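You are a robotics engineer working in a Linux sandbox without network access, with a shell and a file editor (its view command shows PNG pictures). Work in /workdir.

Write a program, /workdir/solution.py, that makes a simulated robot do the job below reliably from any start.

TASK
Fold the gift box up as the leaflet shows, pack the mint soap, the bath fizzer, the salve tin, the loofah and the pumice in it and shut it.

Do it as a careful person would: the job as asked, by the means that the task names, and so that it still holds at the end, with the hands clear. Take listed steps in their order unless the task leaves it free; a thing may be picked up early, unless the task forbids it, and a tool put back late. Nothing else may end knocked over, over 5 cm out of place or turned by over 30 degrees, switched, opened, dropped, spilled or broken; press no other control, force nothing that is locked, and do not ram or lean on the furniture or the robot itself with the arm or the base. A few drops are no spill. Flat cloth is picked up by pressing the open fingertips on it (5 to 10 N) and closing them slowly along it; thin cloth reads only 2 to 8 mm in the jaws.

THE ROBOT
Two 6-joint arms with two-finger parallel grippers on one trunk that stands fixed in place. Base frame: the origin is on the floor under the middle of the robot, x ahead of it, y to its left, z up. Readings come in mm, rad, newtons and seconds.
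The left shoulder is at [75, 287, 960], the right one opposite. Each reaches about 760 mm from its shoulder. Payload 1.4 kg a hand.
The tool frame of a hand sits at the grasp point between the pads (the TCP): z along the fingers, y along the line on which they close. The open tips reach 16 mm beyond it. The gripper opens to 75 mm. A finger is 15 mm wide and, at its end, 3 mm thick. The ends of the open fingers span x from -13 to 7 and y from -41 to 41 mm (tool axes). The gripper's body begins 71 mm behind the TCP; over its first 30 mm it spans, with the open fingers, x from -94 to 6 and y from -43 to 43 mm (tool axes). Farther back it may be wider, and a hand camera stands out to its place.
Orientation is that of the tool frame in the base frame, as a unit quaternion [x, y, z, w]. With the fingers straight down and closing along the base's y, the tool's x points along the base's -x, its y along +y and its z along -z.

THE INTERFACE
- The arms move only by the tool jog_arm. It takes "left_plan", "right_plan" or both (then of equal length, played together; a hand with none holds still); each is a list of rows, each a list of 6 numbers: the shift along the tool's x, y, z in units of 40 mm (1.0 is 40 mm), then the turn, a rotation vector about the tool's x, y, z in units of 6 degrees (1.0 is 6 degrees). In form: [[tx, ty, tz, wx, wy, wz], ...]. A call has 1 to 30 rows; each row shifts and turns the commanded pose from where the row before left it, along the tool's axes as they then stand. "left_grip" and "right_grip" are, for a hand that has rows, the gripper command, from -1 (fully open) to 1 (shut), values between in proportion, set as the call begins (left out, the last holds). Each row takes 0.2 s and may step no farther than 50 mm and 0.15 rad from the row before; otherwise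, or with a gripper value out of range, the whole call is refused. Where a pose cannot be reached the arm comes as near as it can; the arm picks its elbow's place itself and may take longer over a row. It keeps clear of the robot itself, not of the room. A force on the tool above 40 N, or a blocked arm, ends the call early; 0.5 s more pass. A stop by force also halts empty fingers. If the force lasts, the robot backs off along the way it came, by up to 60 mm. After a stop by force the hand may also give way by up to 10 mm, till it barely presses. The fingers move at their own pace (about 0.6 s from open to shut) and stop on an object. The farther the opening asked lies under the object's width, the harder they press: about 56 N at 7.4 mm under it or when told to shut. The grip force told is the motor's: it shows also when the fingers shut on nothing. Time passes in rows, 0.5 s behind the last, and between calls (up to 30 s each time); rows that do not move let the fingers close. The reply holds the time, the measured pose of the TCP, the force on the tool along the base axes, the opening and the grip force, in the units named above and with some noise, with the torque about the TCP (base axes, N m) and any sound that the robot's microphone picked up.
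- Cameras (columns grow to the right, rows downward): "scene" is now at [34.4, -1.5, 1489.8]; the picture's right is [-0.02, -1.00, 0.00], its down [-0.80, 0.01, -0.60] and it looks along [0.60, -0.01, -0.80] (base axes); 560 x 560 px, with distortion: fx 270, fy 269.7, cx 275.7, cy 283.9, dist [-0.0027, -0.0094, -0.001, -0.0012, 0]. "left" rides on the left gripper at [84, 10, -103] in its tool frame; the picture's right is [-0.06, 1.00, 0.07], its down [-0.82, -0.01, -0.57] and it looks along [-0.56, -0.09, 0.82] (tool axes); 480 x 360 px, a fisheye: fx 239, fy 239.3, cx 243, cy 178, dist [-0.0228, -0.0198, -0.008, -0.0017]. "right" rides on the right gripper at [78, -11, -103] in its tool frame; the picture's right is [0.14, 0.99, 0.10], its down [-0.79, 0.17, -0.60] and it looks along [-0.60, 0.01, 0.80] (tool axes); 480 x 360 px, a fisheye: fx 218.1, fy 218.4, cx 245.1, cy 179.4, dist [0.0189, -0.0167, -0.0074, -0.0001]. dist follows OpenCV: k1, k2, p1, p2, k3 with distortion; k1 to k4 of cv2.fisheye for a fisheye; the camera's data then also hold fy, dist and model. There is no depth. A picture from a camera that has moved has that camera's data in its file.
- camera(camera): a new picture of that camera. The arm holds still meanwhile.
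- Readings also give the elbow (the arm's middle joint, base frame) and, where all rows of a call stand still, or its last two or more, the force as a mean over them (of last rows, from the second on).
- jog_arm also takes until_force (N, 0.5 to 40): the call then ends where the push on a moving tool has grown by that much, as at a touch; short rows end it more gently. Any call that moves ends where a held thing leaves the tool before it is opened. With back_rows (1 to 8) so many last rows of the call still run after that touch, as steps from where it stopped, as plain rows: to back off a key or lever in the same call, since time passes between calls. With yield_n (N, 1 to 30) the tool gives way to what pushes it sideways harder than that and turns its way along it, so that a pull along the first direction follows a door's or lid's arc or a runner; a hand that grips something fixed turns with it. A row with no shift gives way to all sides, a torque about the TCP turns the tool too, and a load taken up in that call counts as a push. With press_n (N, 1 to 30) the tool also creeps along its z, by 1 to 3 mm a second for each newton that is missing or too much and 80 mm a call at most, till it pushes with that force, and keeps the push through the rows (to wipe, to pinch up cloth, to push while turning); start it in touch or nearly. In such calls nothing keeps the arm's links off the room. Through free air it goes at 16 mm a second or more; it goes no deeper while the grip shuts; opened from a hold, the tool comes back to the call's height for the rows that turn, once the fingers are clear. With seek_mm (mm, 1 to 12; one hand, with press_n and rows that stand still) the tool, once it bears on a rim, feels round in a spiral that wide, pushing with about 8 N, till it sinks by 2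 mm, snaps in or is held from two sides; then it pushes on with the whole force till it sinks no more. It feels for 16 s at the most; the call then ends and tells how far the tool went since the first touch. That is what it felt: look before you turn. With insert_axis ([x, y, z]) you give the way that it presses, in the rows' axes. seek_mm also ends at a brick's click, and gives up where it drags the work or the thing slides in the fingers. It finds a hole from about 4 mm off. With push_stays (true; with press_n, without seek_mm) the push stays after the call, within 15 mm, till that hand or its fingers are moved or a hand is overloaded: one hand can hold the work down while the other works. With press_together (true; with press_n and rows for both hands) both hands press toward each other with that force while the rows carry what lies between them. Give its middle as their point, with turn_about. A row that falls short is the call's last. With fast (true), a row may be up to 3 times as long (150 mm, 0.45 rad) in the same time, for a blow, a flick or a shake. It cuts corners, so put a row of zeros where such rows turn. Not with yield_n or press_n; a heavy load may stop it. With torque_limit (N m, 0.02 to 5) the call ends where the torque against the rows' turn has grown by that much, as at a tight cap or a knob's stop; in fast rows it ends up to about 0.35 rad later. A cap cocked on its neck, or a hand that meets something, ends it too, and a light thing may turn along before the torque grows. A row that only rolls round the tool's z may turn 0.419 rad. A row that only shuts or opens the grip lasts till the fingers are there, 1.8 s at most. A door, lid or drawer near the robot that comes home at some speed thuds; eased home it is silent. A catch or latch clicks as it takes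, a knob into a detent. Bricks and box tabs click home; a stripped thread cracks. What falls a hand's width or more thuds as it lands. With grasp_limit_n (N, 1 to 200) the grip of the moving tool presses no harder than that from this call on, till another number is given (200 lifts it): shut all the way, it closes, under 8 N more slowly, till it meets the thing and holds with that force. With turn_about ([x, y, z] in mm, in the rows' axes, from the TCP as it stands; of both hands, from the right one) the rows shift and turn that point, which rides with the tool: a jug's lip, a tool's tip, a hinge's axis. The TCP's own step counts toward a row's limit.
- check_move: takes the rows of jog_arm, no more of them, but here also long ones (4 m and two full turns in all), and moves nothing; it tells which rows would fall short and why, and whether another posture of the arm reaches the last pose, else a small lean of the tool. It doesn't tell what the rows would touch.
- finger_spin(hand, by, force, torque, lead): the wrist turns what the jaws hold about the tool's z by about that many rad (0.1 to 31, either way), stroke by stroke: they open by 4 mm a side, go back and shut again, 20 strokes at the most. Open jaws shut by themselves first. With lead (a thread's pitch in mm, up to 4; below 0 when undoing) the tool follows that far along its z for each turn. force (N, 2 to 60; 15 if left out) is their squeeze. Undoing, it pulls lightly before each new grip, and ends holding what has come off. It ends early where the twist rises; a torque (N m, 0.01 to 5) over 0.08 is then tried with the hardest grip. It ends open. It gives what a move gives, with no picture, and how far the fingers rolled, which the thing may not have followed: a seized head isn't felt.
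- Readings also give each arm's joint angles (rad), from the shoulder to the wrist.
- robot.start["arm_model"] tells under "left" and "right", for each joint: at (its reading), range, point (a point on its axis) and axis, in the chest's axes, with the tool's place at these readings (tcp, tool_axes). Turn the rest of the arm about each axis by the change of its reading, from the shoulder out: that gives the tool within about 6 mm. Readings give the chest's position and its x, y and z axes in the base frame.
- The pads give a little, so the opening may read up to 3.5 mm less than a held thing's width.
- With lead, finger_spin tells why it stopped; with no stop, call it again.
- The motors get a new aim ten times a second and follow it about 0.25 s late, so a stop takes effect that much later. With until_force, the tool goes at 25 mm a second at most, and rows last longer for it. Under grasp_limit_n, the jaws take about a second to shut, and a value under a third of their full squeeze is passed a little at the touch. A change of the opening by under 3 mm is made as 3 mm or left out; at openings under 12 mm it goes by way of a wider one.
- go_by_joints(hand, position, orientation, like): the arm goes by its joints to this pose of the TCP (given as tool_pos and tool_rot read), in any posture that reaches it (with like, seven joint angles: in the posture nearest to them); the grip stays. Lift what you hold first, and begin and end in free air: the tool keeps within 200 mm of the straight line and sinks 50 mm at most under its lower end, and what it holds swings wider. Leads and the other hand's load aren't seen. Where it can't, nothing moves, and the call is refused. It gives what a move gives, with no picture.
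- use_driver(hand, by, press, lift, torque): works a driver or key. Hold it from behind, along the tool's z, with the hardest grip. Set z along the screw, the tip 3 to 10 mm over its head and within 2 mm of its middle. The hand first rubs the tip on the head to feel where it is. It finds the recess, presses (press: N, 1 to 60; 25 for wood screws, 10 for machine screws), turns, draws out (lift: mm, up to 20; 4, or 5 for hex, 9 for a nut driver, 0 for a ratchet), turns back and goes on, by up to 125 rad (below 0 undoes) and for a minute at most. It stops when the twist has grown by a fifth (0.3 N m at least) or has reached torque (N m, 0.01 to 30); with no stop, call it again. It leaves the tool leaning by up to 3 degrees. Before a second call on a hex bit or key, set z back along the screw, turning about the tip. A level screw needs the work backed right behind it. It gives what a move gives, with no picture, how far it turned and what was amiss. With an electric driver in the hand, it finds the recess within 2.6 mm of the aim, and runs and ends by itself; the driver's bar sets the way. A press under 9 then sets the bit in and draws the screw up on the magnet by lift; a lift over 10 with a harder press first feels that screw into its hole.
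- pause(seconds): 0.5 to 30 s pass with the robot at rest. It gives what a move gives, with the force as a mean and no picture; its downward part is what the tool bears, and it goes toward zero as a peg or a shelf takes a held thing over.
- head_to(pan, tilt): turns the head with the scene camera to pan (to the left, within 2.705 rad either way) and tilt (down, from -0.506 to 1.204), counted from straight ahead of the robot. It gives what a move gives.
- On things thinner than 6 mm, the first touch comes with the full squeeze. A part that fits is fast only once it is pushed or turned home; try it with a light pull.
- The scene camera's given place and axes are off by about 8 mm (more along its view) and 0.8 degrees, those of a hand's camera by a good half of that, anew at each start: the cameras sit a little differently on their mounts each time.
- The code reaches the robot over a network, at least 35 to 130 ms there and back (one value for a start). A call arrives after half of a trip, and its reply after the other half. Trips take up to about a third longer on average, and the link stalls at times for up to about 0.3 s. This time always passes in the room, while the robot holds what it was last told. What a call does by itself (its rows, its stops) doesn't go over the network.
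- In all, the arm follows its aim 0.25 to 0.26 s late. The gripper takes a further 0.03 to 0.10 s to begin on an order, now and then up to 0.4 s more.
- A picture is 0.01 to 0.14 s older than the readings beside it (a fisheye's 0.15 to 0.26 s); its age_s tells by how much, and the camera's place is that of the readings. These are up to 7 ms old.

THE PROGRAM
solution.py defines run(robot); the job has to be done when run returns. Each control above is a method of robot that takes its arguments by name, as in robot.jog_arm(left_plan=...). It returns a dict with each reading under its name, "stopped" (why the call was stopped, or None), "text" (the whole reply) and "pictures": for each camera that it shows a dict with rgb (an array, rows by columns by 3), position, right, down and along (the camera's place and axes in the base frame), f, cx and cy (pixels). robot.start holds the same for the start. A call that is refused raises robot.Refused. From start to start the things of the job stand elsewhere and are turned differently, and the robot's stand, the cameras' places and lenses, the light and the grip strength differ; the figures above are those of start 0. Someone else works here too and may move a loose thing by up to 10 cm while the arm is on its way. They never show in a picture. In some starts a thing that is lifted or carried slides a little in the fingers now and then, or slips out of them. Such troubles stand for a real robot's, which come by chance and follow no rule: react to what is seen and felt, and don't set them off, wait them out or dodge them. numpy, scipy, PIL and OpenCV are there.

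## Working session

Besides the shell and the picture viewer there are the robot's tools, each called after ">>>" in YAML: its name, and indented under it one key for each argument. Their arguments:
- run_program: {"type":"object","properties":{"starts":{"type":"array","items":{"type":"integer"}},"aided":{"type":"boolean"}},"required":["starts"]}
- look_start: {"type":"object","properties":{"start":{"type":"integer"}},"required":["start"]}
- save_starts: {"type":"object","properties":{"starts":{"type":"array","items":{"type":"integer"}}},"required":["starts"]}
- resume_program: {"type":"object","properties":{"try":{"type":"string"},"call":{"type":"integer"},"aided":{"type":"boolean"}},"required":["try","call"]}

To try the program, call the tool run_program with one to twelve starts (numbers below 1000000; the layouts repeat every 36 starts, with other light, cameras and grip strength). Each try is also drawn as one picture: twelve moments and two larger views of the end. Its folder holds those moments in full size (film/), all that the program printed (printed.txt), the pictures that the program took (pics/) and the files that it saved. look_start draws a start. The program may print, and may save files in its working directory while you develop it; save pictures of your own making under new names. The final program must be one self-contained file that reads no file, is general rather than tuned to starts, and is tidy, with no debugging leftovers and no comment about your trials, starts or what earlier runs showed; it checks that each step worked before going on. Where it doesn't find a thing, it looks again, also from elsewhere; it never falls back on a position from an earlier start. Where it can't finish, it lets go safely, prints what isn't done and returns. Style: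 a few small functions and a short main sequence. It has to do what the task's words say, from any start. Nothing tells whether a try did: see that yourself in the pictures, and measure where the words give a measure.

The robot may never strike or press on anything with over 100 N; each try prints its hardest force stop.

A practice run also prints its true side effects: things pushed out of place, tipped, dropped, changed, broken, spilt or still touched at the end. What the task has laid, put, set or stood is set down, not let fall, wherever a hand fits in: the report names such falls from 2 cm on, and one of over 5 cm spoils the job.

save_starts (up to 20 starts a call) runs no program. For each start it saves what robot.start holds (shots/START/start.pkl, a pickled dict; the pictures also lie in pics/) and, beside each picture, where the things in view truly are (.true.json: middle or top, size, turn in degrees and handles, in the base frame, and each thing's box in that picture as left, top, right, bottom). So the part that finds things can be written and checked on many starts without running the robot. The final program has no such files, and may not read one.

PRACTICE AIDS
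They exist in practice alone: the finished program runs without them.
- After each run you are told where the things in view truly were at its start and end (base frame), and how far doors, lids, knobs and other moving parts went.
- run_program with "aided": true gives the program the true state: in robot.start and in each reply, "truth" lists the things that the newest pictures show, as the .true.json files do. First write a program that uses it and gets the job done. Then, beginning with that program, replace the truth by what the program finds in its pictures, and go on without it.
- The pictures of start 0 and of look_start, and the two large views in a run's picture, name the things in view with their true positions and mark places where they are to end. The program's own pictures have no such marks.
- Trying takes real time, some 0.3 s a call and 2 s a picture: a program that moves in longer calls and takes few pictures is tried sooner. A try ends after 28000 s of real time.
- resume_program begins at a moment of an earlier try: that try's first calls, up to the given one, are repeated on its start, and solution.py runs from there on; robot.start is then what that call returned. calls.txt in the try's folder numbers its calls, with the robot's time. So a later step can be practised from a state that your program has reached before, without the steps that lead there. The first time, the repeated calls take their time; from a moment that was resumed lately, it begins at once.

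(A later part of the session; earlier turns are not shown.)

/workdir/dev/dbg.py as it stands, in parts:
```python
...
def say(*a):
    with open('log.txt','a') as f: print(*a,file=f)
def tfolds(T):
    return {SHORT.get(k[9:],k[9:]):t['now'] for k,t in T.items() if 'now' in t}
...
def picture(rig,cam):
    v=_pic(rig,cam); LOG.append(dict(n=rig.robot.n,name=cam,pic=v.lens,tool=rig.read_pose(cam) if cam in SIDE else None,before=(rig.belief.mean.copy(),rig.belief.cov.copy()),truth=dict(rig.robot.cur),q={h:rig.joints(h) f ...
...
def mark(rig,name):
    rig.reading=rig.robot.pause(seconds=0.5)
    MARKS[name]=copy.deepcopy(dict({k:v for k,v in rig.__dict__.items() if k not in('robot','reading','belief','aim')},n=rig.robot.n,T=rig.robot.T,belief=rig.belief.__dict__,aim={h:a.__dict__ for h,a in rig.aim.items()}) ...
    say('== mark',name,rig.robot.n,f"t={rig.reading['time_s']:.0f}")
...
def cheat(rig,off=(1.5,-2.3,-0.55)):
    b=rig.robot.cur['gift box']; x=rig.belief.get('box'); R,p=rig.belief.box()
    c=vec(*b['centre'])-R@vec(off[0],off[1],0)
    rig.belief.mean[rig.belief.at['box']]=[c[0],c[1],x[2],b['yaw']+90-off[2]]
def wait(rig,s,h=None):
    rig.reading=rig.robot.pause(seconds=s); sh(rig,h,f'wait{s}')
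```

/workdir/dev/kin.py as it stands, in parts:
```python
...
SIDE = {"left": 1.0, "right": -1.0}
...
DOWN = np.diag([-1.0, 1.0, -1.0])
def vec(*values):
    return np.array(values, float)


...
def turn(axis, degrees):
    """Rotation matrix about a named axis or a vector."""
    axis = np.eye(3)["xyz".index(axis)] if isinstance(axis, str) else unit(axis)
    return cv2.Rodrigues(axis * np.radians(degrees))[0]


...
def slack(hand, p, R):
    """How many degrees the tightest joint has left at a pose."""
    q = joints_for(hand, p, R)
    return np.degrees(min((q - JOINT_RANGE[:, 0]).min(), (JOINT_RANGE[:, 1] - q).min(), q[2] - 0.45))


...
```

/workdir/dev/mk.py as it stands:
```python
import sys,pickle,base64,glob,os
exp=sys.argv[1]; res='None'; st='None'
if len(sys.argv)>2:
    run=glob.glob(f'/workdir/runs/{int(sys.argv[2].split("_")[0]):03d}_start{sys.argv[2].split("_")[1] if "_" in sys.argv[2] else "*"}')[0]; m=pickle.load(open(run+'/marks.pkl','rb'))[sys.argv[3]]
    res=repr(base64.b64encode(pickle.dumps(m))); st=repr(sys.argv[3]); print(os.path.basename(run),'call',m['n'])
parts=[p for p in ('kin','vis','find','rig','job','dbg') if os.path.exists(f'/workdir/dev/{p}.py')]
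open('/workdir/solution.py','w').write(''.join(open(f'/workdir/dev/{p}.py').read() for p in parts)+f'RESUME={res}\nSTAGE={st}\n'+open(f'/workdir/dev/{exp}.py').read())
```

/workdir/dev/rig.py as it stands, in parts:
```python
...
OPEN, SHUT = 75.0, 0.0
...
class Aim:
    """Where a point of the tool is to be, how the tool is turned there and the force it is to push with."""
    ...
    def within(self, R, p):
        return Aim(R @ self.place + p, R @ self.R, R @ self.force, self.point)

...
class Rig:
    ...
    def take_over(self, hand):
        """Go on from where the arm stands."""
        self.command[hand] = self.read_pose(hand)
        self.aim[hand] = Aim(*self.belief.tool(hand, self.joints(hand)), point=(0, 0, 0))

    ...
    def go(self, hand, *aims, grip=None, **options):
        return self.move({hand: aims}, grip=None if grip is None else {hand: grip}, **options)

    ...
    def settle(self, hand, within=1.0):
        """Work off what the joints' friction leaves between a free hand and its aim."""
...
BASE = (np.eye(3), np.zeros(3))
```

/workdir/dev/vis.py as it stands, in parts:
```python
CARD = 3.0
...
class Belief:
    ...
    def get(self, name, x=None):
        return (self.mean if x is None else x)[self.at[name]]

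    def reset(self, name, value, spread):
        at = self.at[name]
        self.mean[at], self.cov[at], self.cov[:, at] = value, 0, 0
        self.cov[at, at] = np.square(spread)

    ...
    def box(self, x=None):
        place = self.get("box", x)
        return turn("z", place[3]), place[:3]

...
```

```bash
cd /workdir; dev/L
```

```text
28 r [0 -330 150] [-3.1 -329.1 144.9] F [-6 -1 -2] w0 | [1.9 -1.5 -1.] -0.6 
stroke 0 0.0
29 l [0 73 33] [-1.6 74. 33.5] F [-4 2 1] w75 | [1.9 -1.5 -1.] -0.6 
31 see left #0 0.86 0.2s [368.1 122.2 732.4 6.3] err [-0.3 -1.2 -0.9] -0.3 
32 l [0 73 9] [-1. 72.3 10.3] F [-2 1 1] w75 | [-0.3 -1.2 -0.9] -0.3 
33 l [0 73 9] [-0.7 72.3 9.2] F [2 0 0] w75 | [-0.3 -1.2 -0.9] -0.3 
34 l [0 85 3] [-0.8 86.1 2.3] F [-1 1 22] w75 | [-0.3 -1.2 -0.9] -0.3 
35 l [0 85 3] [-0.9 86.4 2.2] F [3 2 24] w70 | [-0.3 -1.2 -0.9] -0.3 
36 l [0 73 3] [-0.5 75.3 2.6] F [2 0 22] w64 | [-0.3 -1.2 -0.9] -0.3 ls=30
37 l [0 73 3] [-0.4 75.9 2.9] F [-2 2 11] w58 | [0.2 -6.2 -0.9] -0.3 ls=9.4
38 l [0 73 33] [-0.9 73.9 29.4] F [0 0 -3] w75 | [0.2 -6.2 -0.9] -0.3 ls=9.4
stroke 1 9.4
39 l [0 73 33] [-1.2 72.4 30.6] F [-3 0 0] w75 | [0.2 -6.2 -0.9] -0.3 ls=9.4
41 see left #1 0.84 0.3s [370.4 119.6 732.4 6.8] err [-1.8 -3.5 -0.9] -0.8 ls=8/9
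42 l [0 73 9] [0.3 72.4 10.9] F [-2 0 2] w75 | [-1.8 -3.5 -0.9] -0.8 ls=9.4
43 l [0 73 9] [-0.6 72.6 8.7] F [-1 1 1] w75 | [-1.8 -3.5 -0.9] -0.8 ls=9.4
44 l [0 73 3] [-1.3 73.7 2.5] F [0 1 24] w75 | [-1.8 -3.5 -0.9] -0.8 ls=9.4
45 l [0 73 3] [-0.6 75.5 2.9] F [2 0 23] w68 | [-1.7 -2.5 -0.9] -0.8 ls=9.7
46 l [0 73 3] [-0.5 75.4 2.6] F [1 -1 23] w61 | [-1.8 -3.5 -0.9] -0.8 ls=34
47 l [0 73 3] [-0.3 76.9 1.2] F [-1 3 22] w55 | [-1. -5.6 -0.9] -0.8 ls=53
48 l [0 73 3] [-0.4 79.2 -0.5] F [1 2 21] w44 | [-1.1 -14.6 -0.9] 0.2 ls=60
49 l [0 73 3] [-0.7 82.4 3.2] F [-2 7 23] w44 | [-1.1 -14.6 -0.9] 0.2 ls=61
50 l [0 73 3] [-0.9 82.1 4.5] F [3 -1 8] w44 | [-1.1 -14.6 -0.9] 0.2 ls=61
51 l [0 73 33] [-1.3 74.8 29.9] F [0 1 -1] w75 | [-1.1 -14.6 -0.9] 0.2 ls=30
stroke 2 30.1
52 l [0 68 33] [-0. 67.4 30.9] F [2 0 -1] w75 | [-1.1 -14.6 -0.9] 0.2 ls=30
54 see left #2 0.74 0.5s [372.3 111.2 732.3 7.] err [-2. -6. -0.8] 0.0 ls=38/30
55 l [0 68 9] [0.2 67.9 10.2] F [0 0 1] w75 | [-2. -6. -0.8] 0.0 ls=30
56 l [0 68 9] [-1.2 67.6 8.7] F [0 1 0] w75 | [-2. -6. -0.8] 0.0 ls=30
57 l [0 68 9] [-1.1 67.9 8.8] F [-1 1 0] w75 | [-2. -6. -0.8] 0.0 ls=30
58 l [0 68 9] [1. 67.6 8.] F [0 -1 -1] w75 | [-2. -6. -0.8] 0.0 ls=30
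59 l [0 68 9] [0.2 67.5 8.3] F [3 -2 -2] w75 | [-2. -6. -0.8] 0.0 ls=30
60 l [0 68 3] [1.5 69.7 2.3] F [1 0 23] w75 | [-2. -6. -0.8] 0.0 ls=30
61 l [0 68 3] [0.6 68.1 2.4] F [-2 1 24] w66 | [-1.8 -4. -0.8] 0.0 ls=30
62 l [0 68 3] [1.4 68.5 2.5] F [0 1 24] w57 | [-1.8 -4. -0.8] 0.0 ls=60
63 l [0 68 3] [1.5 67.3 0.4] F [-2 4 22] w47 | [-1.8 -4. -0.8] 0.0 ls=86
64 l [0 68 3] [2.3 64.2 -4.5] F [2 -3 21] w25 | [-1.8 -4. -0.8] 0.0 ls=123
65 l [0 68 3] [2.1 67.7 -0.9] F [-1 2 19] w12 | [-1.8 -4. -0.8] 0.0 lbe=-5.3 lfe=-5.3 ls=138
66 wait3 l [0 68 3] [1.5 73.3 -1.8] F [1 3 22] w4 | [-1.8 -4. -0.8] 0.0 lbe=-12 lfe=-11 ls=142
67 l [0 68 3] [3.4 73.9 7.7] F [1 1 10] w3 | [-0.5 -10.2 -0.8] -1.0 lbe=-10 lfe=-9.9 ls=140
68 l [0 68 33] [-1.7 70.6 29.5] F [-3 1 0] w75 | [-0.6 -11.2 -0.8] -1.0 ls=81
stroke 3 80.9
== mark up 69 t=94
```

```bash
cd /workdir
cat > /tmp/reach.py <<'E'
exec(open('/workdir/dev/kin.py').read())
def room(hand,p,R):
    pts=np.array([[84,0,-104,35],[-44,0,-90,60],[-44,0,-166,50]])
    x=(pts[:,:3]@R.T+p)[:,0]-pts[:,3]-150
    return min(slack(hand,p,R),x.min())
def cre(hand,box,hinge,out,shifts=(-25,0,25)):
    best=-99
    Rb=turn('z',box[2]); pb=vec(box[0],box[1],738)
    out=vec(*out,0); axis=np.cross(out,(0,0,1))
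    for flip in (1,-1):
      for ah in (0,12,-12):
       for sft in shifts:
        R0=np.array([np.cross(flip*out,(0,0,-1)),flip*out,(0,0,-1)]).T@turn('y',ah)
        m=99
        for tilt,op,d in ((0,75,25),(48,75,25),(55,3,3),(-25,50,3)):
            R=turn(axis,tilt)@R0; p=vec(*hinge,3)-out*d-R@vec(0,-flip*op/2,16)
            m=min(m,room(hand,Rb@p+pb,Rb@R))
            if m<best: break
        best=max(best,m)
    return best
for hd in (0,30,60,90):
    print('heading',hd,' (ls rs lw rw flap | right arm: rs)')
    for x in (440,400,360,320):
        print(x,end=': ')
        for y in (280,220,160,100):
            b=(x,y,hd)
            print(y,'['+' '.join(f'{cre("left",b,h,o):3.0f}' for h,o in (((0,96.5),(0,1)),((0,-96.5),(0,-1)),((205,91.5),(0,1)),((205,-91.5),(0,-1)),((268.5,0),(1,0))))+f'|{cre("right",b,(0,-96.5),(0,-1)):3.0f}]',end=' ')
        print()
E
python3 /tmp/reach.py
```

```text
heading 0  (ls rs lw rw flap | right arm: rs)
440: 280 [ 32  33 -12 -12 -13|-30] 220 [ 33  33 -12 -12 -12|-28] 160 [ 32  16 -12 -12 -12|-26] 100 [ 13 -12 -12 -12 -12|-24] 
400: 280 [ 35  33 -12 -12 -13|-31] 220 [ 33  36 -12 -12 -12|-30] 160 [ 35  25 -12 -12 -12|-28] 100 [ 18 -12 -12 -12 -12|-26] 
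360: 280 [ 35  33   2 -12 -13|-32] 220 [ 34  36  -1 -12 -12|-31] 160 [ 36  30 -12 -12 -12|-29] 100 [ 21  14 -12 -12 -12|-27] 
320: 280 [ 35  34  32  22 -13|-33] 220 [ 38  32  32 -12 -12|-32] 160 [ 28  28   5 -12 -12|-30] 100 [ 24  20 -12 -12 -12|-29] 
heading 30  (ls rs lw rw flap | right arm: rs)
440: 280 [ 18   1 -12 -12 -12|-12] 220 [  7  -2 -12 -12 -12|-12] 160 [ -6 -12 -15 -12 -12|-12] 100 [ -8 -12 -20 -12 -12|-12] 
400: 280 [ 26  20 -12 -12 -12|-12] 220 [ 14   6 -12 -12 -12|-12] 160 [  3   3 -15 -12 -12|-12] 100 [ -4 -12 -20 -12 -12|-12] 
360: 280 [ 19  28 -12 -12 -12|-13] 220 [ 11  18 -12 -12 -12|-12] 160 [  3  12 -16 -12 -12|-12] 100 [ -1 -12 -21 -12 -12|-12] 
320: 280 [ -1  24  22 -12 -12|-16] 220 [ -1  20  10 -12 -12|-14] 160 [ -1  13  -4 -11 -12|-12] 100 [ -3   2 -21 -12 -12|-12] 
heading 60  (ls rs lw rw flap | right arm: rs)
440: 280 [ -0 -12 -21 -12 -12|-12] 220 [ -6 -12 -25 -12 -12|-12] 160 [-16 -12 -28 -12 -12|-12] 100 [-35 -13 -31 -12 -12|-12] 
400: 280 [  4   1 -20 -12 -12|-12] 220 [ -1 -12 -22 -12 -12|-12] 160 [ -6 -13 -11 -12 -12|-12] 100 [-17 -13 -19 -12 -12|-12] 
360: 280 [ -4   8  -6 -12 -12|-12] 220 [ -4   3  -8 -12  -4|-12] 160 [ -4 -13 -11 -12  -1|-12] 100 [ -5 -13  -5 -12  19|-12] 
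320: 280 [-44  14   9  -8   6|-12] 220 [-44   9   6   1   7|-12] 160 [-44   1   2   5  21|-12] 100 [-44 -13   1 -12  30|  8] 
heading 90  (ls rs lw rw flap | right arm: rs)
440: 280 [-11 -13 -12 -12   7|-12] 220 [ -9 -12 -10 -12  31|-12] 160 [ -9 -12 -11 -13  34|-12] 100 [-11 -12 -14 -13  32|-12] 
400: 280 [ -1 -13  -2 -12  22|-12] 220 [  1 -12   1 -12  36|-12] 160 [  2 -12  -0 -12  33|-12] 100 [ -6 -12  -3 -13  35|-12] 
360: 280 [-28  -1 -23   4  28|-12] 220 [-28   3 -23   6  37|-12] 160 [-28   4 -23   5  33|-12] 100 [-28   1 -23   1  35|-12] 
320: 280 [-68  11 -63  10  28|-12] 220 [-68   9 -63  12  30|-12] 160 [-68  11 -63  12  33|-12] 100 [-68  10 -63  13  36|-12] 
```

```bash
cd /workdir; cat > dev/e6.py <<'E'
O=hand_turn
def sync(rig,cam='scene'):
    v=rig.picture(cam); cheat(rig)
    for k,a in tfolds(rig.robot.T).items(): rig.belief.reset(k,a,0)
def crease(rig,hand,name,hinge,out,width,flip=1,press=24,lean=53):
    out=vec(*out,0); axis=np.cross(out,(0,0,1))
    R0=np.array([np.cross(flip*out,(0,0,-1)),flip*out,(0,0,-1)]).T
    def at(tilt,opening=OPEN,force=0,lift=0,share=0):
        p=vec(0,-flip*(opening/2+3),16); d=vec(0,flip*share,0); R=turn(axis,tilt)@R0
        return Aim(foot+(0,0,lift)+R@d,R,(0,0,-force),p+d)
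    for k in range(5):
        th=tfolds(rig.robot.T)[name]; say('stroke',k,th)
        if th>78: break
        foot=vec(*hinge,CARD)+out*(width+5-OPEN-3 if th<25 else -6)
        rig.go(hand,at(-2.3,lift=90),grip=OPEN); sync(rig,hand)
        if th<25:
            rig.go(hand,at(-2.3,lift=6)); rig.settle(hand,1.5)
            rig.go(hand,at(-2.3),at(-2.3,force=press,share=12 if th<6 else 0),speed=60)
            rig.go(hand,at(-2.3,70,press,share=12 if th<6 else 0),grip=58 if th<6 else 0,grasp_limit_n=17 if th<6 else 10)
            tilt=18 if th<6 else 40
            rig.go(hand,at(tilt,66 if th<6 else 56,press))
            rig.go(hand,at(tilt,OPEN,5),at(tilt),at(0,lift=30),grip=OPEN)
        else:
            rig.go(hand,at(0,lift=30),grip=60)
            rig.go(hand,at(-15,60,lift=22))
            rig.go(hand,at(-25,30,lift=17),at(-25,3,lift=3),at(-25,3,3,lift=3),grip=0,grasp_limit_n=30)
            rig.go(hand,at(0,3,5),at(lean,3,6))
            wait(rig,3,hand)
            rig.go(hand,at(0,3,3),at(0,3))
            rig.go(hand,at(0,3,lift=1),grip=30)
            rig.go(hand,at(0,3,lift=70))
def drag(rig,hand,x,y,heading,press=12):
    A=lambda w,F=0:Aim((0,0,w),O(0,8),(0,0,-F))
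    rig.go(hand,A(80),grip=OPEN); rig.go(hand,A(3),A(3,press))
    to=(turn('z',heading),vec(x,y,rig.belief.get('box')[2]))
    rig.go(hand,A(3,press),frame=to,speed=60)
    rig.take_over(hand) if 0 else None
    rig.go(hand,A(3),A(90),frame=to); sync(rig,hand); say(rig.belief.get('box'))
def main(rig):
    rig.go('left',Aim((0,60,90),DOWN)); sync(rig,'left')
    drag(rig,'left',400,190,0)
    drag(rig,'left',400,190,15)
    drag(rig,'left',400,190,5)
    mark(rig,'moved')
    crease(rig,'left','right side',(0,-96.5),(0,-1),49.5,flip=-1)
    mark(rig,'sides')
E
python3 dev/mk.py e6 20_27 up
```

```text
020_start27 call 69
```

>>> resume_program:
  try: "020_start27"
  call: 69
  aided: true

```text
start 27: the program ran to its end; ended at 162 s after 58 calls; force stops 0; side effects: none; picture: runs/021_start27/film.png
truly, at the start (base frame, mm): gift box middle [368.0, 120.0, 733.0], turned -84.0 degrees; mint soap middle [384.0, -274.0, 752.0], turned 57.0 degrees; gift box inside top [370.0, 121.0, 735.0], turned -84.0 degrees; bath fizzer middle [412.0, -210.0, 752.0], turned -143.0 degrees; salve tin middle [305.0, -267.0, 752.0], turned -82.0 degrees; loofah middle [333.0, -169.0, 753.0]; pumice middle [378.0, -97.0, 753.0], turned 0.0 degrees; gift box front wall middle [267.0, 110.0, 733.0], turned to -0.0 degrees (shut 90.0, open 0.0); gift box wall top middle [240.0, 107.0, 733.0], turned to -0.0 degrees (shut 90.0, open 0.0); gift box inner wall middle [212.0, 104.0, 733.0], turned to -0.0 degrees (shut 90.0, open 0.0); treats board middle [362.0, -198.0, 736.0], turned 159.0 degrees; gift box right front ear middle [279.0, -11.0, 733.0], turned to -0.0 degrees (shut 90.0, open 0.0); gift box right side middle [381.0, 0.0, 733.0],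 turned to 0.0 degrees (shut 90.0, open 0.0); gift box left front ear middle [253.0, 230.0, 733.0], turned to -0.0 degrees (shut 90.0, open 0.0); gift box left side middle [355.0, 241.0, 733.0], turned to 0.0 degrees (shut 90.0, open 0.0); gift box back wall middle [469.0, 131.0, 733.0], turned to -0.0 degrees (shut 90.0, open 0.0)
truly, at the end (base frame, mm): gift box middle [389.0, 159.0, 733.0], turned -90.0 degrees; mint soap middle [384.0, -274.0, 752.0], turned 57.0 degrees; gift box inside top [391.0, 159.0, 735.0], turned -90.0 degrees; bath fizzer middle [412.0, -210.0, 752.0], turned -143.0 degrees; salve tin middle [305.0, -267.0, 752.0], turned -82.0 degrees; loofah middle [333.0, -169.0, 753.0]; pumice middle [378.0, -97.0, 753.0], turned 0.0 degrees; gift box right side middle [389.0, 59.0, 758.0], turned to 80.2 degrees (shut 90.0, open 0.0); gift box right front ear middle [286.0, 58.0, 757.0], turned to -0.9 degrees (shut 90.0, open 0.0); gift box right back ear middle [490.0, 58.0, 757.0], turned to -0.9 degrees (shut 90.0, open 0.0); gift box front wall middle [288.0, 159.0, 733.0], turned to 0.0 degrees (shut 90.0, open 0.0); gift box back wall middle [490.0, 159.0, 733.0], turned to -0.0 degrees (shut 90.0, open 0.0); treats board middle [362.0, -198.0, 736.0], turned 159.0 degrees; gift box wall top middle [260.0, 159.0, 733.0], turned to -0.0 degrees (shut 90.0, open 0.0); gift box inner wall middle [232.0, 159.0, 733.0], turned to -0.0 degrees (shut 90.0, open 0.0); gift box left side middle [389.0, 260.0, 758.0], turned to 80.2 degrees (shut 90.0, open 0.0)
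truly, parts that move: gift box front wall turns from 90 (shut) to 0 (open) degrees: -0 at the start, -0 to 0.5 on the way, 0 at the end; gift box wall top turns from 90 (shut) to 0 (open) degrees: -0 at the start, -0 to -0 on the way, -0 at the end; gift box inner wall turns from 90 (shut) to 0 (open) degrees: -0 at the start, -0 to -0 on the way, -0 at the end; gift box right front ear turns from 90 (shut) to 0 (open) degrees: -0 at the start, -11.3 to 0.1 on the way, -0.9 at the end; gift box right side turns from 90 (shut) to 0 (open) degrees: 0 at the start, 0 to 141.6 on the way, 80.2 at the end; gift box left front ear turns from 90 (shut) to 0 (open) degrees: -0 at the start, -11.3 to -0 on the way, 0 at the end; gift box left side turns from 90 (shut) to 0 (open) degrees: 0 at the start, 0 to 141.5 on the way, 80.2 at the end; gift box back wall turns from 90 (shut) to 0 (open) degrees: -0 at the start, -0 to 0.1 on the way, -0 at the end
```

```bash
cd /workdir; dev/L
```

```text
70 l [0 60 90] [-0.5 61.3 86.2] F [-2 1 -1] w75 | [-0.6 -11.2 -0.8] -1.0 ls=81
73 l [0 0 80] [-1.4 -0. 81.4] F [-2 1 1] w75 | [1.5 -2.3 -0.8] -0.6 ls=81
74 l [0 0 3] [-0.9 -0.3 5.1] F [1 1 13] w75 | [1.5 -2.3 -0.8] -0.6 ls=81
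75 l [39 84 3] [21.2 56.8 7.6] F [-2 -5 14] w74 | [20. 44.9 -0.8] -5.6 ls=80
76 l [39 84 90] [35.3 80.6 87.2] F [-1 -1 -3] w75 | [21.7 50.8 -0.8] -5.6 ls=80
[385.2 157.1 732.3 1.6]
79 l [0 0 80] [-0.3 -0.6 81.2] F [0 0 0] w75 | [1.7 -2.2 -0.8] -0.6 ls=80
80 l [0 0 3] [-1.1 -0. 4.6] F [0 1 12] w75 | [1.7 -2.2 -0.8] -0.6 ls=80
81 l [16 32 3] [8.9 10.8 6.5] F [-2 -5 12] w75 | [2.8 1.8 -0.8] -1.6 ls=80
82 l [16 32 90] [12.2 28.2 87.2] F [-2 1 0] w75 | [2.9 3.8 -0.8] -1.6 ls=80
[386.4 163.3 732.3 0.6]
85 l [0 0 80] [-0.7 0.1 80.] F [-3 3 0] w75 | [1.5 -2.3 -0.8] -0.6 ls=80
86 l [0 0 3] [-1.8 -0.3 4.7] F [-1 1 13] w75 | [1.5 -2.3 -0.8] -0.6 ls=80
87 l [14 27 3] [1.8 5.9 6.4] F [-3 -5 12] w75 | [1.6 -0.3 -0.8] -0.6 ls=80
88 l [14 27 90] [12.6 24.6 87.2] F [0 0 -2] w75 | [2.6 2.7 -0.8] -0.6 ls=80
[387.5 168.3 732.3 0.6]
== mark moved 91 t=117
stroke 0 0.1
92 l [0 -73 93] [-0.1 -73.4 93.] F [-4 5 0] w75 | [1.5 -2.3 -0.8] -0.6 ls=80
95 l [0 -73 9] [0.9 -74.1 10.8] F [-1 0 0] w75 | [1.5 -2.3 -0.8] -0.6 
96 l [0 -73 9] [-0.8 -71.5 8.2] F [-4 3 1] w75 | [1.5 -2.3 -0.8] -0.6 
97 l [0 -73 9] [0.5 -74.5 9.1] F [0 1 0] w75 | [1.5 -2.3 -0.8] -0.6 
98 l [0 -73 9] [0.8 -74.4 9.1] F [-1 0 0] w75 | [1.5 -2.3 -0.8] -0.6 
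99 l [0 -73 9] [-0.7 -73. 7.7] F [1 -1 2] w75 | [1.5 -2.3 -0.8] -0.6 
100 l [0 -85 3] [-2.6 -86.9 2.9] F [0 3 24] w75 | [1.5 -2.3 -0.8] -0.6 
101 l [0 -85 3] [-2.3 -87.3 2.8] F [2 -1 26] w68 | [1.5 -4.3 -0.8] -0.6 
102 l [0 -73 3] [-1.9 -73.4 2.7] F [0 -1 23] w66 | [1.5 -4.3 -0.8] -0.6 rs=28
103 l [0 -73 33] [0.4 -74.3 34.7] F [3 -1 -1] w75 | [1.5 -4.3 -0.8] -0.6 rs=8.1
stroke 1 8.1
104 l [0 -73 93] [-1.3 -72.2 89.9] F [1 0 0] w75 | [1.5 -4.3 -0.8] -0.6 rs=8.1
107 l [0 -73 9] [0.8 -73.2 10.7] F [-4 2 1] w75 | [1.5 -2.3 -0.8] -0.6 rs=8.1
108 l [0 -73 9] [0.4 -74.4 10.2] F [1 0 0] w75 | [1.5 -2.3 -0.8] -0.6 rs=8.1
109 l [0 -73 9] [-1.6 -72.9 8.1] F [-3 3 0] w75 | [1.5 -2.3 -0.8] -0.6 rs=8.1
110 l [0 -73 9] [1.6 -73.5 8.8] F [4 -3 -1] w75 | [1.5 -2.3 -0.8] -0.6 rs=8.1
111 l [0 -73 9] [0.2 -73.1 7.4] F [1 -1 3] w75 | [1.5 -2.3 -0.8] -0.6 rs=8.1
112 l [0 -73 3] [-1. -75.1 3.] F [-2 3 25] w75 | [1.5 -2.3 -0.8] -0.6 rs=8.1
113 l [0 -73 3] [-0.8 -75.8 3.1] F [-2 4 24] w69 | [1.5 -3.3 -0.8] -0.6 rs=8.1
114 l [0 -73 3] [-1.4 -73.5 1.5] F [2 -3 22] w56 | [1.5 -2.3 -0.8] -0.6 ls=80 rs=59
115 l [0 -73 33] [-0.3 -73.5 34.1] F [-2 3 0] w75 | [1.5 0.7 -0.8] -0.6 rs=27
stroke 2 26.7
116 l [0 -90 93] [-1.1 -90.8 90.3] F [-4 4 -1] w75 | [1.5 0.7 -0.8] -0.6 rs=27
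119 l [0 -90 33] [-0. -93.8 35.6] F [0 -1 1] w62 | [1.5 -2.3 -0.8] -0.6 rs=27
120 l [0 -90 25] [0.2 -91.3 26.6] F [-5 5 1] w62 | [1.5 -2.3 -0.8] -0.6 rs=27
121 l [0 -90 6] [4.3 -103.8 15.9] F [2 -4 9] w17 | [0.6 7.7 -0.8] -0.6 rs=35
122 l [0 -90 3] [4.3 -90.4 13.6] F [2 3 10] w3 | [2.4 -16.3 -0.8] 0.4 ls=80 rbe=-4.3 rfe=-4.2 rs=140
123 wait3 l [0 -90 3] [4.4 -89.9 13.] F [-1 2 10] w2 | [2.4 -16.3 -0.8] 0.4 ls=80 rbe=-12 rfe=-11 rs=142
124 l [0 -90 3] [5.5 -104.3 25.8] F [-3 2 6] w2 | [2.4 -16.3 -0.8] 0.4 ls=80 rbe=-0.9 rfe=-0.9 rs=93
125 l [0 -90 4] [-0.9 -94.7 6.6] F [-1 0 1] w30 | [2.4 -13.3 -0.8] 0.4 ls=80 rbe=-0.9 rfe=-0.9 rs=82
126 l [0 -90 73] [-3.2 -93.1 69.] F [-2 2 -1] w30 | [1.4 -10.3 -0.8] -0.6 ls=80 rbe=-0.9 rfe=-0.9 rs=80
stroke 3 80.2
== mark sides 127 t=162
```

```bash
cd /workdir
python3 - <<'E'
s=open('/workdir/dev/e6.py').read()
s=s[:s.index('def main')]+'''
def leant(rig,hand,aims,margin=6):
    R,p=rig.belief.box()
    radial=R.T@(R@np.mean([a.place for a in aims],0)+p-vec(60,300*SIDE[hand],0))
    axis=np.cross(radial,(0,0,1))
    for lean in range(0,45,3):
        out=[Aim(a.place,turn(axis,lean)@a.R,a.force,a.point) for a in aims]
        sl=min(slack(hand,b.place-b.R@b.point,b.R) for b in [a.within(R,p) for a in out])
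        if sl>margin: break
    say('lean',lean,round(sl)); return out
def hold(rig,hand,u,v,press=16):
    s=SIDE[hand]; R=O(-10*s,10,-35*s)
    rig.go(hand,*leant(rig,hand,[Aim((u,v,100),R),Aim((u,v,20),R),Aim((u,v,3),R),Aim((u,v,3),R,(0,0,-press))]),grip=0)
def ease(rig,hand):
    a=rig.aim[hand]; rig.go(hand,Aim(a.place,a.R),Aim(a.place+(0,0,100),a.R),frame=BASE)
def away(rig,hand):
    s=SIDE[hand]; rig.go(hand,*leant(rig,hand,[Aim((0,200*s,120),O(0,5,-20*s))]))
def ear(rig,hand,s,e,top=145):
    R=O(0,0,0); P=lambda a,w=30,r=34:Aim((e*(73.2+r*np.cos(np.radians(a))),s*(99-r*np.sin(np.radians(a))),w),R)
    aims=leant(rig,hand,[P(-40,80),P(-40)]+[P(a) for a in np.linspace(-10,top-14,6)]+[P(90),P(55),P(55,80)])
    rig.go(hand,*aims[:2],grip=0); rig.go(hand,*aims[2:8],speed=80); rig.go(hand,*aims[8:],speed=80)
def main(rig):
    away(rig,'left'); sync(rig)
    hold(rig,'right',0,-25)
    ear(rig,'left',1,1); ear(rig,'left',1,-1)
    away(rig,'left'); ease(rig,'right'); away(rig,'right'); sync(rig)
    hold(rig,'left',10,25)
    ear(rig,'right',-1,1); ear(rig,'right',-1,-1)
    away(rig,'right');sync(rig)
    mark(rig,'ears')
'''
open('/workdir/dev/e6.py','w').write(s)
E
python3 dev/mk.py e6 21_27 sides
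```

```text
021_start27 call 127
```

>>> resume_program:
  try: "021_start27"
  call: 127
  aided: true

```text
start 27: the program ran to its end; ended at 213 s after 26 calls; force stops 0; side effects: gb is still touched; picture: runs/022_start27/film.png
truly, at the start (base frame, mm): gift box middle [368.0, 120.0, 733.0], turned -84.0 degrees; mint soap middle [384.0, -274.0, 752.0], turned 57.0 degrees; gift box inside top [370.0, 121.0, 735.0], turned -84.0 degrees; bath fizzer middle [412.0, -210.0, 752.0], turned -143.0 degrees; salve tin middle [305.0, -267.0, 752.0], turned -82.0 degrees; loofah middle [333.0, -169.0, 753.0]; pumice middle [378.0, -97.0, 753.0], turned 0.0 degrees; gift box front wall middle [267.0, 110.0, 733.0], turned to -0.0 degrees (shut 90.0, open 0.0); gift box wall top middle [240.0, 107.0, 733.0], turned to -0.0 degrees (shut 90.0, open 0.0); gift box inner wall middle [212.0, 104.0, 733.0], turned to -0.0 degrees (shut 90.0, open 0.0); treats board middle [362.0, -198.0, 736.0], turned 159.0 degrees; gift box right front ear middle [279.0, -11.0, 733.0], turned to -0.0 degrees (shut 90.0, open 0.0); gift box right side middle [381.0, 0.0, 733.0], turned to 0.0 degrees (shut 90.0, open 0.0); gift box left front ear middle [253.0, 230.0, 733.0], turned to -0.0 degrees (shut 90.0, open 0.0); gift box left side middle [355.0, 241.0, 733.0], turned to 0.0 degrees (shut 90.0, open 0.0); gift box back wall middle [469.0, 131.0, 733.0], turned to -0.0 degrees (shut 90.0, open 0.0)
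truly, at the end (base frame, mm): gift box middle [386.0, 160.0, 733.0], turned -92.0 degrees; mint soap middle [384.0, -274.0, 752.0], turned 57.0 degrees; gift box inside top [387.0, 160.0, 735.0], turned -92.0 degrees; bath fizzer middle [412.0, -210.0, 752.0], turned -143.0 degrees; salve tin middle [305.0, -267.0, 752.0], turned -82.0 degrees; loofah middle [333.0, -169.0, 753.0]; pumice middle [378.0, -97.0, 753.0], turned 0.0 degrees; gift box left side middle [388.0, 261.0, 758.0], turned to 80.8 degrees (shut 90.0, open 0.0); gift box back wall middle [487.0, 157.0, 733.0], turned to 0.0 degrees (shut 90.0, open 0.0); gift box left back ear middle [489.0, 258.0, 757.0], turned to -0.4 degrees (shut 90.0, open 0.0); gift box front wall middle [284.0, 163.0, 733.0], turned to 0.4 degrees (shut 90.0, open 0.0); gift box left front ear middle [286.0, 263.0, 758.0], turned to 1.4 degrees (shut 90.0, open 0.0); gift box right side middle [383.0, 60.0, 758.0], turned to 80.2 degrees (shut 90.0, open 0.0); gift box wall top middle [256.0, 164.0, 734.0], turned to 0.3 degrees (shut 90.0, open 0.0); gift box right back ear middle [483.0, 61.0, 758.0], turned to 8.3 degrees (shut 90.0, open 0.0); gift box inner wall middle [229.0, 165.0, 734.0], turned to 0.7 degrees (shut 90.0, open 0.0)
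truly, parts that move: gift box front wall turns from 90 (shut) to 0 (open) degrees: -0 at the start, -0.6 to 0.4 on the way, 0.4 at the end; gift box wall top turns from 90 (shut) to 0 (open) degrees: -0 at the start, -0 to 0.3 on the way, 0.3 at the end; gift box inner wall turns from 90 (shut) to 0 (open) degrees: -0 at the start, -0 to 0.8 on the way, 0.7 at the end; gift box right front ear turns from 90 (shut) to 0 (open) degrees: -0 at the start, -11.3 to 1.5 on the way, 1.5 at the end; gift box right side turns from 90 (shut) to 0 (open) degrees: 0 at the start, 0 to 141.6 on the way, 80.2 at the end; gift box left front ear turns from 90 (shut) to 0 (open) degrees: -0 at the start, -0 to 5.3 on the way, 1.4 at the end; gift box left side turns from 90 (shut) to 0 (open) degrees: 0 at the start, 0 to 110.3 on the way, 80.8 at the end; gift box back wall turns from 90 (shut) to 0 (open) degrees: -0 at the start, -1.1 to 0.2 on the way, 0 at the end
```

```bash
cd /workdir; dev/L
```

```text
lean 0 31
128 l [0 200 120] [-0. 199.3 119.6] F [0 -1 -1] w30 | [1.4 -10.3 -0.8] -0.6 ls=80
lean 0 50
131 r [0 -25 3] [-2.1 -29.6 1.8] F [-2 -2 18] w0 | [1.5 -2.3 -0.8] -0.6 ls=80 rbe=-0.9 rfe=-0.9 rs=80
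lean 0 25
132 l [99 121 30] [100.1 119.4 32.8] F [0 0 2] w0 | [1.5 -2.3 -0.8] -0.6 ls=80 rbe=-0.9 rfe=-0.9 rs=80
133 l [51 73 30] [87.6 89.5 34.1] F [7 2 1] w0 | [1.5 -2.3 0.2] -0.6 back=-1.1 lbe=11 ls=104 rbe=-0.9 rfe=-0.9 rs=80
134 l [93 71 80] [92.2 75.4 76.4] F [-1 0 0] w0 | [1.5 -2.3 -0.8] -0.6 ls=81 rbe=-0.9 rfe=-0.9 rs=80
lean 0 40
135 l [-99 121 30] [-98. 122.4 31.4] F [-1 -2 1] w0 | [1.5 -2.3 -0.8] -0.6 ls=81 rbe=-0.9 rfe=-0.9 rs=80
136 l [-51 73 30] [-80.5 89.3 32.4] F [-4 3 2] w0 | [1.5 -2.3 -0.8] -0.6 front=-0.6 inner=0.6 lfe=5.3 ls=110 rbe=-0.9 rfe=-0.9 rs=80
137 l [-93 71 80] [-92.6 74.6 76.8] F [0 1 -1] w0 | [1.5 -2.3 -0.8] -0.6 inner=0.8 lfe=1.5 ls=81 rbe=-0.8 rfe=-0.9 rs=80
lean 0 32
138 l [0 200 120] [0.4 197.8 119.2] F [-3 -1 -2] w0 | [1.5 -2.3 -0.8] -0.6 inner=0.8 lfe=1.5 ls=81 rbe=-0.8 rfe=-0.9 rs=80
139 r [0 -25 103] [-1.8 -26.8 97.] F [0 1 -2] w0 | [1.5 -2.3 -0.8] -0.6 lfe=1.5 ls=81 rbe=-0.8 rfe=-0.9 rs=80
lean 0 47
140 r [0 -200 120] [-0.8 -198.5 117.7] F [-1 2 -1] w0 | [1.5 -2.3 -0.8] -0.6 lfe=1.5 ls=81 rbe=-0.8 rfe=-0.9 rs=80
lean 0 50
143 l [10 25 3] [9.3 26.4 3.8] F [0 2 17] w0 | [1.5 -2.3 -0.8] -0.6 inner=0.7 lfe=1.5 ls=81 rbe=-0.8 rs=80
lean 21 12
144 r [99 -121 30] [99.1 -120.3 33.2] F [0 0 1] w0 | [1.5 -2.3 -0.8] -0.6 lfe=1.5 ls=81 rbe=-0.8 rs=80
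145 r [51 -73 30] [89.6 -90.3 34.5] F [9 0 1] w0 | [-1.5 -1.3 -0.8] -2.6 lfe=1.4 ls=81 rbe=25 rs=95
146 r [93 -71 80] [94.9 -77.9 72.1] F [-5 -4 -1] w0 | [-1.5 -1.3 -0.8] -2.6 lfe=1.4 ls=81 rbe=9.0 rs=80
lean 0 23
147 r [-99 -121 30] [-98.2 -120.4 32.7] F [-1 -1 2] w0 | [-1.5 -1.3 -0.8] -2.6 inner=0.7 lfe=1.4 ls=81 rfe=-0.9 rs=80
148 r [-51 -73 30] [-72.6 -91.6 31.8] F [-4 -4 0] w0 | [-1.5 -1.3 0.2] -2.6 back=-0.6 inner=0.7 lfe=1.4 ls=81 rfe=1.4 rs=105
149 r [-93 -71 80] [-89.3 -75. 74.7] F [0 0 0] w0 | [-1.5 -1.3 -0.8] -2.6 inner=0.7 lfe=1.4 ls=81 rfe=1.5 rs=80
lean 0 47
150 r [0 -200 120] [-1. -202.3 115.5] F [0 0 -2] w0 | [-1.5 -1.3 -0.8] -2.6 inner=0.7 lfe=1.4 ls=81 rbe=8.3 rs=80
== mark ears 153 t=213
```

```bash
cd /workdir
python3 - <<'E'
s=open('/workdir/dev/e6.py').read()
a=s.index('def ear'); b=s.index('def main')
s=s[:a]+'''def ear(rig,hand,s,e,top=145):
    P=lambda a,w=14,r=42:Aim((e*(73.2+r*np.cos(np.radians(a))),s*(99-r*np.sin(np.radians(a))),w),O(0,-e*10*np.sin(np.radians(max(a,0))),-s*np.interp(a,(45,130),(24,0))))
    aims=leant(rig,hand,[P(-30,80),P(-30)]+[P(a,r=r) for a,r in zip(np.linspace(-10,top-10,6),(42,42,42,40,36,36))]+[P(90),P(55),P(55,80)])
    rig.go(hand,*aims[:2],grip=0); rig.go(hand,*aims[2:5],speed=80); rig.go(hand,*aims[5:8],speed=80); rig.go(hand,*aims[8:],speed=80)
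'''+s[b:]
open('/workdir/dev/e6.py','w').write(s)
E
python3 dev/mk.py e6 21_27 sides
```

```text
021_start27 call 127
```

>>> resume_program:
  try: "021_start27"
  call: 127
  aided: true

```text
start 27: the program ran to its end; ended at 216 s after 30 calls; force stops 0; side effects: gb is still touched; picture: runs/023_start27/film.png
truly, at the start (base frame, mm): gift box middle [368.0, 120.0, 733.0], turned -84.0 degrees; mint soap middle [384.0, -274.0, 752.0], turned 57.0 degrees; gift box inside top [370.0, 121.0, 735.0], turned -84.0 degrees; bath fizzer middle [412.0, -210.0, 752.0], turned -143.0 degrees; salve tin middle [305.0, -267.0, 752.0], turned -82.0 degrees; loofah middle [333.0, -169.0, 753.0]; pumice middle [378.0, -97.0, 753.0], turned 0.0 degrees; gift box front wall middle [267.0, 110.0, 733.0], turned to -0.0 degrees (shut 90.0, open 0.0); gift box wall top middle [240.0, 107.0, 733.0], turned to -0.0 degrees (shut 90.0, open 0.0); gift box inner wall middle [212.0, 104.0, 733.0], turned to -0.0 degrees (shut 90.0, open 0.0); treats board middle [362.0, -198.0, 736.0], turned 159.0 degrees; gift box right front ear middle [279.0, -11.0, 733.0], turned to -0.0 degrees (shut 90.0, open 0.0); gift box right side middle [381.0, 0.0, 733.0], turned to 0.0 degrees (shut 90.0, open 0.0); gift box left front ear middle [253.0, 230.0, 733.0], turned to -0.0 degrees (shut 90.0, open 0.0); gift box left side middle [355.0, 241.0, 733.0], turned to 0.0 degrees (shut 90.0, open 0.0); gift box back wall middle [469.0, 131.0, 733.0], turned to -0.0 degrees (shut 90.0, open 0.0)
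truly, at the end (base frame, mm): gift box middle [385.0, 159.0, 733.0], turned -94.0 degrees; mint soap middle [384.0, -274.0, 752.0], turned 57.0 degrees; gift box inside top [387.0, 159.0, 735.0], turned -94.0 degrees; bath fizzer middle [412.0, -210.0, 752.0], turned -143.0 degrees; salve tin middle [305.0, -267.0, 752.0], turned -82.0 degrees; loofah middle [333.0, -169.0, 753.0]; pumice middle [378.0, -97.0, 753.0], turned 0.0 degrees; gift box left side middle [392.0, 259.0, 758.0], turned to 81.1 degrees (shut 90.0, open 0.0); gift box left back ear middle [474.0, 229.0, 761.0], turned to 67.5 degrees (shut 90.0, open 0.0); gift box back wall middle [486.0, 153.0, 733.0], turned to 0.0 degrees (shut 90.0, open 0.0); gift box front wall middle [284.0, 166.0, 733.0], turned to 0.0 degrees (shut 90.0, open 0.0); gift box left front ear middle [290.0, 260.0, 758.0], turned to 12.1 degrees (shut 90.0, open 0.0); gift box right back ear middle [466.0, 77.0, 762.0], turned to 62.3 degrees (shut 90.0, open 0.0); gift box right side middle [378.0, 59.0, 758.0], turned to 80.4 degrees (shut 90.0, open 0.0); gift box wall top middle [256.0, 168.0, 733.0], turned to -0.0 degrees (shut 90.0, open 0.0); gift box inner wall middle [229.0, 170.0, 733.0], turned to -0.0 degrees (shut 90.0, open 0.0)
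truly, parts that move: gift box front wall turns from 90 (shut) to 0 (open) degrees: -0 at the start, -0 to 0.1 on the way, 0 at the end; gift box wall top turns from 90 (shut) to 0 (open) degrees: -0 at the start, -0 to -0 on the way, -0 at the end; gift box inner wall turns from 90 (shut) to 0 (open) degrees: -0 at the start, -0 to -0 on the way, -0 at the end; gift box right front ear turns from 90 (shut) to 0 (open) degrees: -0 at the start, -0.9 to 16.1 on the way, 3.7 at the end; gift box right side turns from 90 (shut) to 0 (open) degrees: 0 at the start, 0 to 92.4 on the way, 80.4 at the end; gift box left front ear turns from 90 (shut) to 0 (open) degrees: -0 at the start, -0 to 19.8 on the way, 12.1 at the end; gift box left side turns from 90 (shut) to 0 (open) degrees: 0 at the start, 0 to 92.3 on the way, 81.1 at the end; gift box back wall turns from 90 (shut) to 0 (open) degrees: -0 at the start, -0 to -0 on the way, 0 at the end
```

```bash
cd /workdir; dev/L
```

```text
lean 0 31
128 l [0 200 120] [-0. 199.3 119.6] F [0 -1 -1] w30 | [1.4 -10.3 -0.8] -0.6 ls=80
lean 0 50
131 r [0 -25 3] [-2.1 -29.6 1.8] F [-2 -2 18] w0 | [1.5 -2.3 -0.8] -0.6 ls=80 rbe=-0.9 rfe=-0.9 rs=80
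lean 0 12
132 l [110 120 14] [111.1 121.1 16.8] F [0 0 1] w0 | [1.5 -2.3 -0.8] -0.6 ls=80 rbe=-0.9 rfe=-0.9 rs=80
133 l [101 68 14] [106. 73.1 15.9] F [1 1 1] w0 | [1.5 -2.3 -0.8] -0.6 lbe=46 ls=80 rbe=-0.9 rfe=-0.9 rs=80
134 l [48 74 14] [53.1 71.1 10.7] F [8 -1 -2] w0 | [1.5 -2.3 -0.8] -0.6 lbe=136 ls=75 rbe=-0.9 rfe=-0.9 rs=80
135 l [97 65 80] [94.6 62.8 74.5] F [-2 0 -2] w0 | [1.5 -2.3 -0.8] -0.6 lbe=68 ls=74 rbe=-0.9 rfe=-0.9 rs=80
lean 0 31
136 l [-110 120 14] [-109. 119.7 15.] F [-1 -1 1] w0 | [1.5 -2.3 -0.8] -0.6 ls=74 rbe=-0.9 rfe=-0.9 rs=80
137 l [-101 68 14] [-112. 89.9 10.] F [-3 10 8] w0 | [1.5 -2.3 -0.8] -0.6 lfe=17 ls=92 rbe=-0.9 rfe=-0.9 rs=80
138 l [-48 74 14] [-115.7 107.7 19.4] F [-10 8 6] w0 | [2.5 -4.3 -0.8] -0.6 lfe=20 ls=92 rbe=-0.9 rfe=-0.9 rs=80
139 l [-97 65 80] [-99.1 66.9 76.4] F [0 1 -1] w0 | [2.5 -4.3 -0.8] -0.6 lfe=12 ls=81 rbe=-0.8 rfe=-0.9 rs=80
lean 0 32
140 l [0 200 120] [-0.8 197.6 120.3] F [-4 -3 0] w0 | [2.5 -4.3 -0.8] -0.6 lbe=68 ls=81 rbe=-0.8 rfe=-0.9 rs=80
141 r [0 -25 103] [-2. -27.2 98.2] F [-3 -3 -2] w0 | [2.5 -3.3 -0.8] -0.6 lbe=68 lfe=12 ls=81 rbe=-0.8 rfe=-0.9 rs=80
lean 0 47
142 r [0 -200 120] [-1.4 -197.9 117.7] F [6 2 -1] w0 | [2.5 -3.3 -0.8] -0.6 lbe=68 lfe=12 ls=81 rbe=-0.8 rfe=-0.9 rs=80
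lean 0 50
145 l [10 25 3] [10.4 27.6 3.7] F [-1 2 18] w0 | [1.5 -2.3 -0.8] -0.6 lbe=68 lfe=12 ls=81 rbe=-0.8 rs=80
lean 21 18
146 r [110 -120 14] [109.3 -119. 16.] F [0 0 2] w0 | [1.5 -2.3 -0.8] -0.6 lbe=68 lfe=12 ls=81 rbe=-0.8 rs=80
147 r [101 -68 14] [106.8 -73.7 14.7] F [-4 -3 1] w0 | [1.5 -2.3 -0.8] -0.6 lbe=68 lfe=12 ls=81 rbe=46 rs=80
148 r [48 -74 14] [67.2 -73. 18.7] F [8 5 1] w0 | [-3.5 -2.3 -0.8] -3.6 lbe=68 lfe=12 ls=81 rbe=126 rs=84
149 r [97 -65 80] [95.3 -67.6 70.9] F [-8 -4 -1] w0 | [-3.5 -2.3 -0.8] -3.6 lbe=68 lfe=12 ls=81 rbe=62 rs=77
lean 0 36
150 r [-110 -120 14] [-111.2 -119.3 16.1] F [0 0 2] w0 | [-3.5 -2.3 -0.8] -3.6 lbe=68 lfe=12 ls=81 rbe=62 rfe=-0.9 rs=77
151 r [-101 -68 14] [-111.6 -85.7 8.1] F [-3 -6 2] w0 | [-3.5 -2.3 -0.8] -3.6 lbe=68 lfe=12 ls=81 rfe=16 rs=92
152 r [-48 -74 14] [-79.8 -111.1 15.5] F [-9 -11 3] w0 | [-3.5 -1.3 -0.8] -3.6 lbe=68 lfe=12 ls=81 rbe=62 rfe=4.4 rs=92
153 r [-97 -65 80] [-96.7 -72.3 75.2] F [-3 -4 0] w0 | [-3.5 -1.3 -0.8] -4.6 lbe=68 lfe=12 ls=81 rbe=62 rfe=3.7 rs=80
lean 0 47
154 r [0 -200 120] [0.3 -200.7 119.] F [-6 -2 0] w0 | [-3.5 -1.3 -0.8] -4.6 lbe=68 lfe=12 ls=81 rbe=62 rs=80
== mark ears 157 t=216
```

```bash
cd /workdir; python3 - <<'E'
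s=open('/workdir/dev/e6.py').read()
a=s.index('def ear'); b=s.index('def main')
s=s[:a]+'''def ear(rig,hand,s,e,top=165):
    def P(a,lift=0):
        c,n=np.cos(np.radians(a)),np.sin(np.radians(a)); r=np.interp(a,(45,120),(43,36))
        yaw=s*np.interp(a,(0,70),(30,80)) if e<0 else 0
        b=np.radians(max(a,0)); push=vec(-e*np.sin(b),-s*np.cos(b),0)
        return Aim((e*(73.2+r*c),s*(100-r*n),np.interp(a,(45,100),(15,36))+lift),turn(np.cross(push,(0,0,1)),np.interp(a,(45,130),(22,5)))@O(yaw))
    aims=leant(rig,hand,[P(-30,65),P(-30)]+[P(a) for a in np.linspace(-10,top-10,6)]+[P(110),P(60),P(60,60)])
    rig.go(hand,*aims[:2],grip=0); rig.go(hand,*aims[2:5],speed=80); rig.go(hand,*aims[5:8],speed=80); rig.go(hand,*aims[8:],speed=80)
'''+s[b:]
open('/workdir/dev/e6.py','w').write(s)
E
python3 dev/mk.py e6 21_27 sides
```

```text
021_start27 call 127
```

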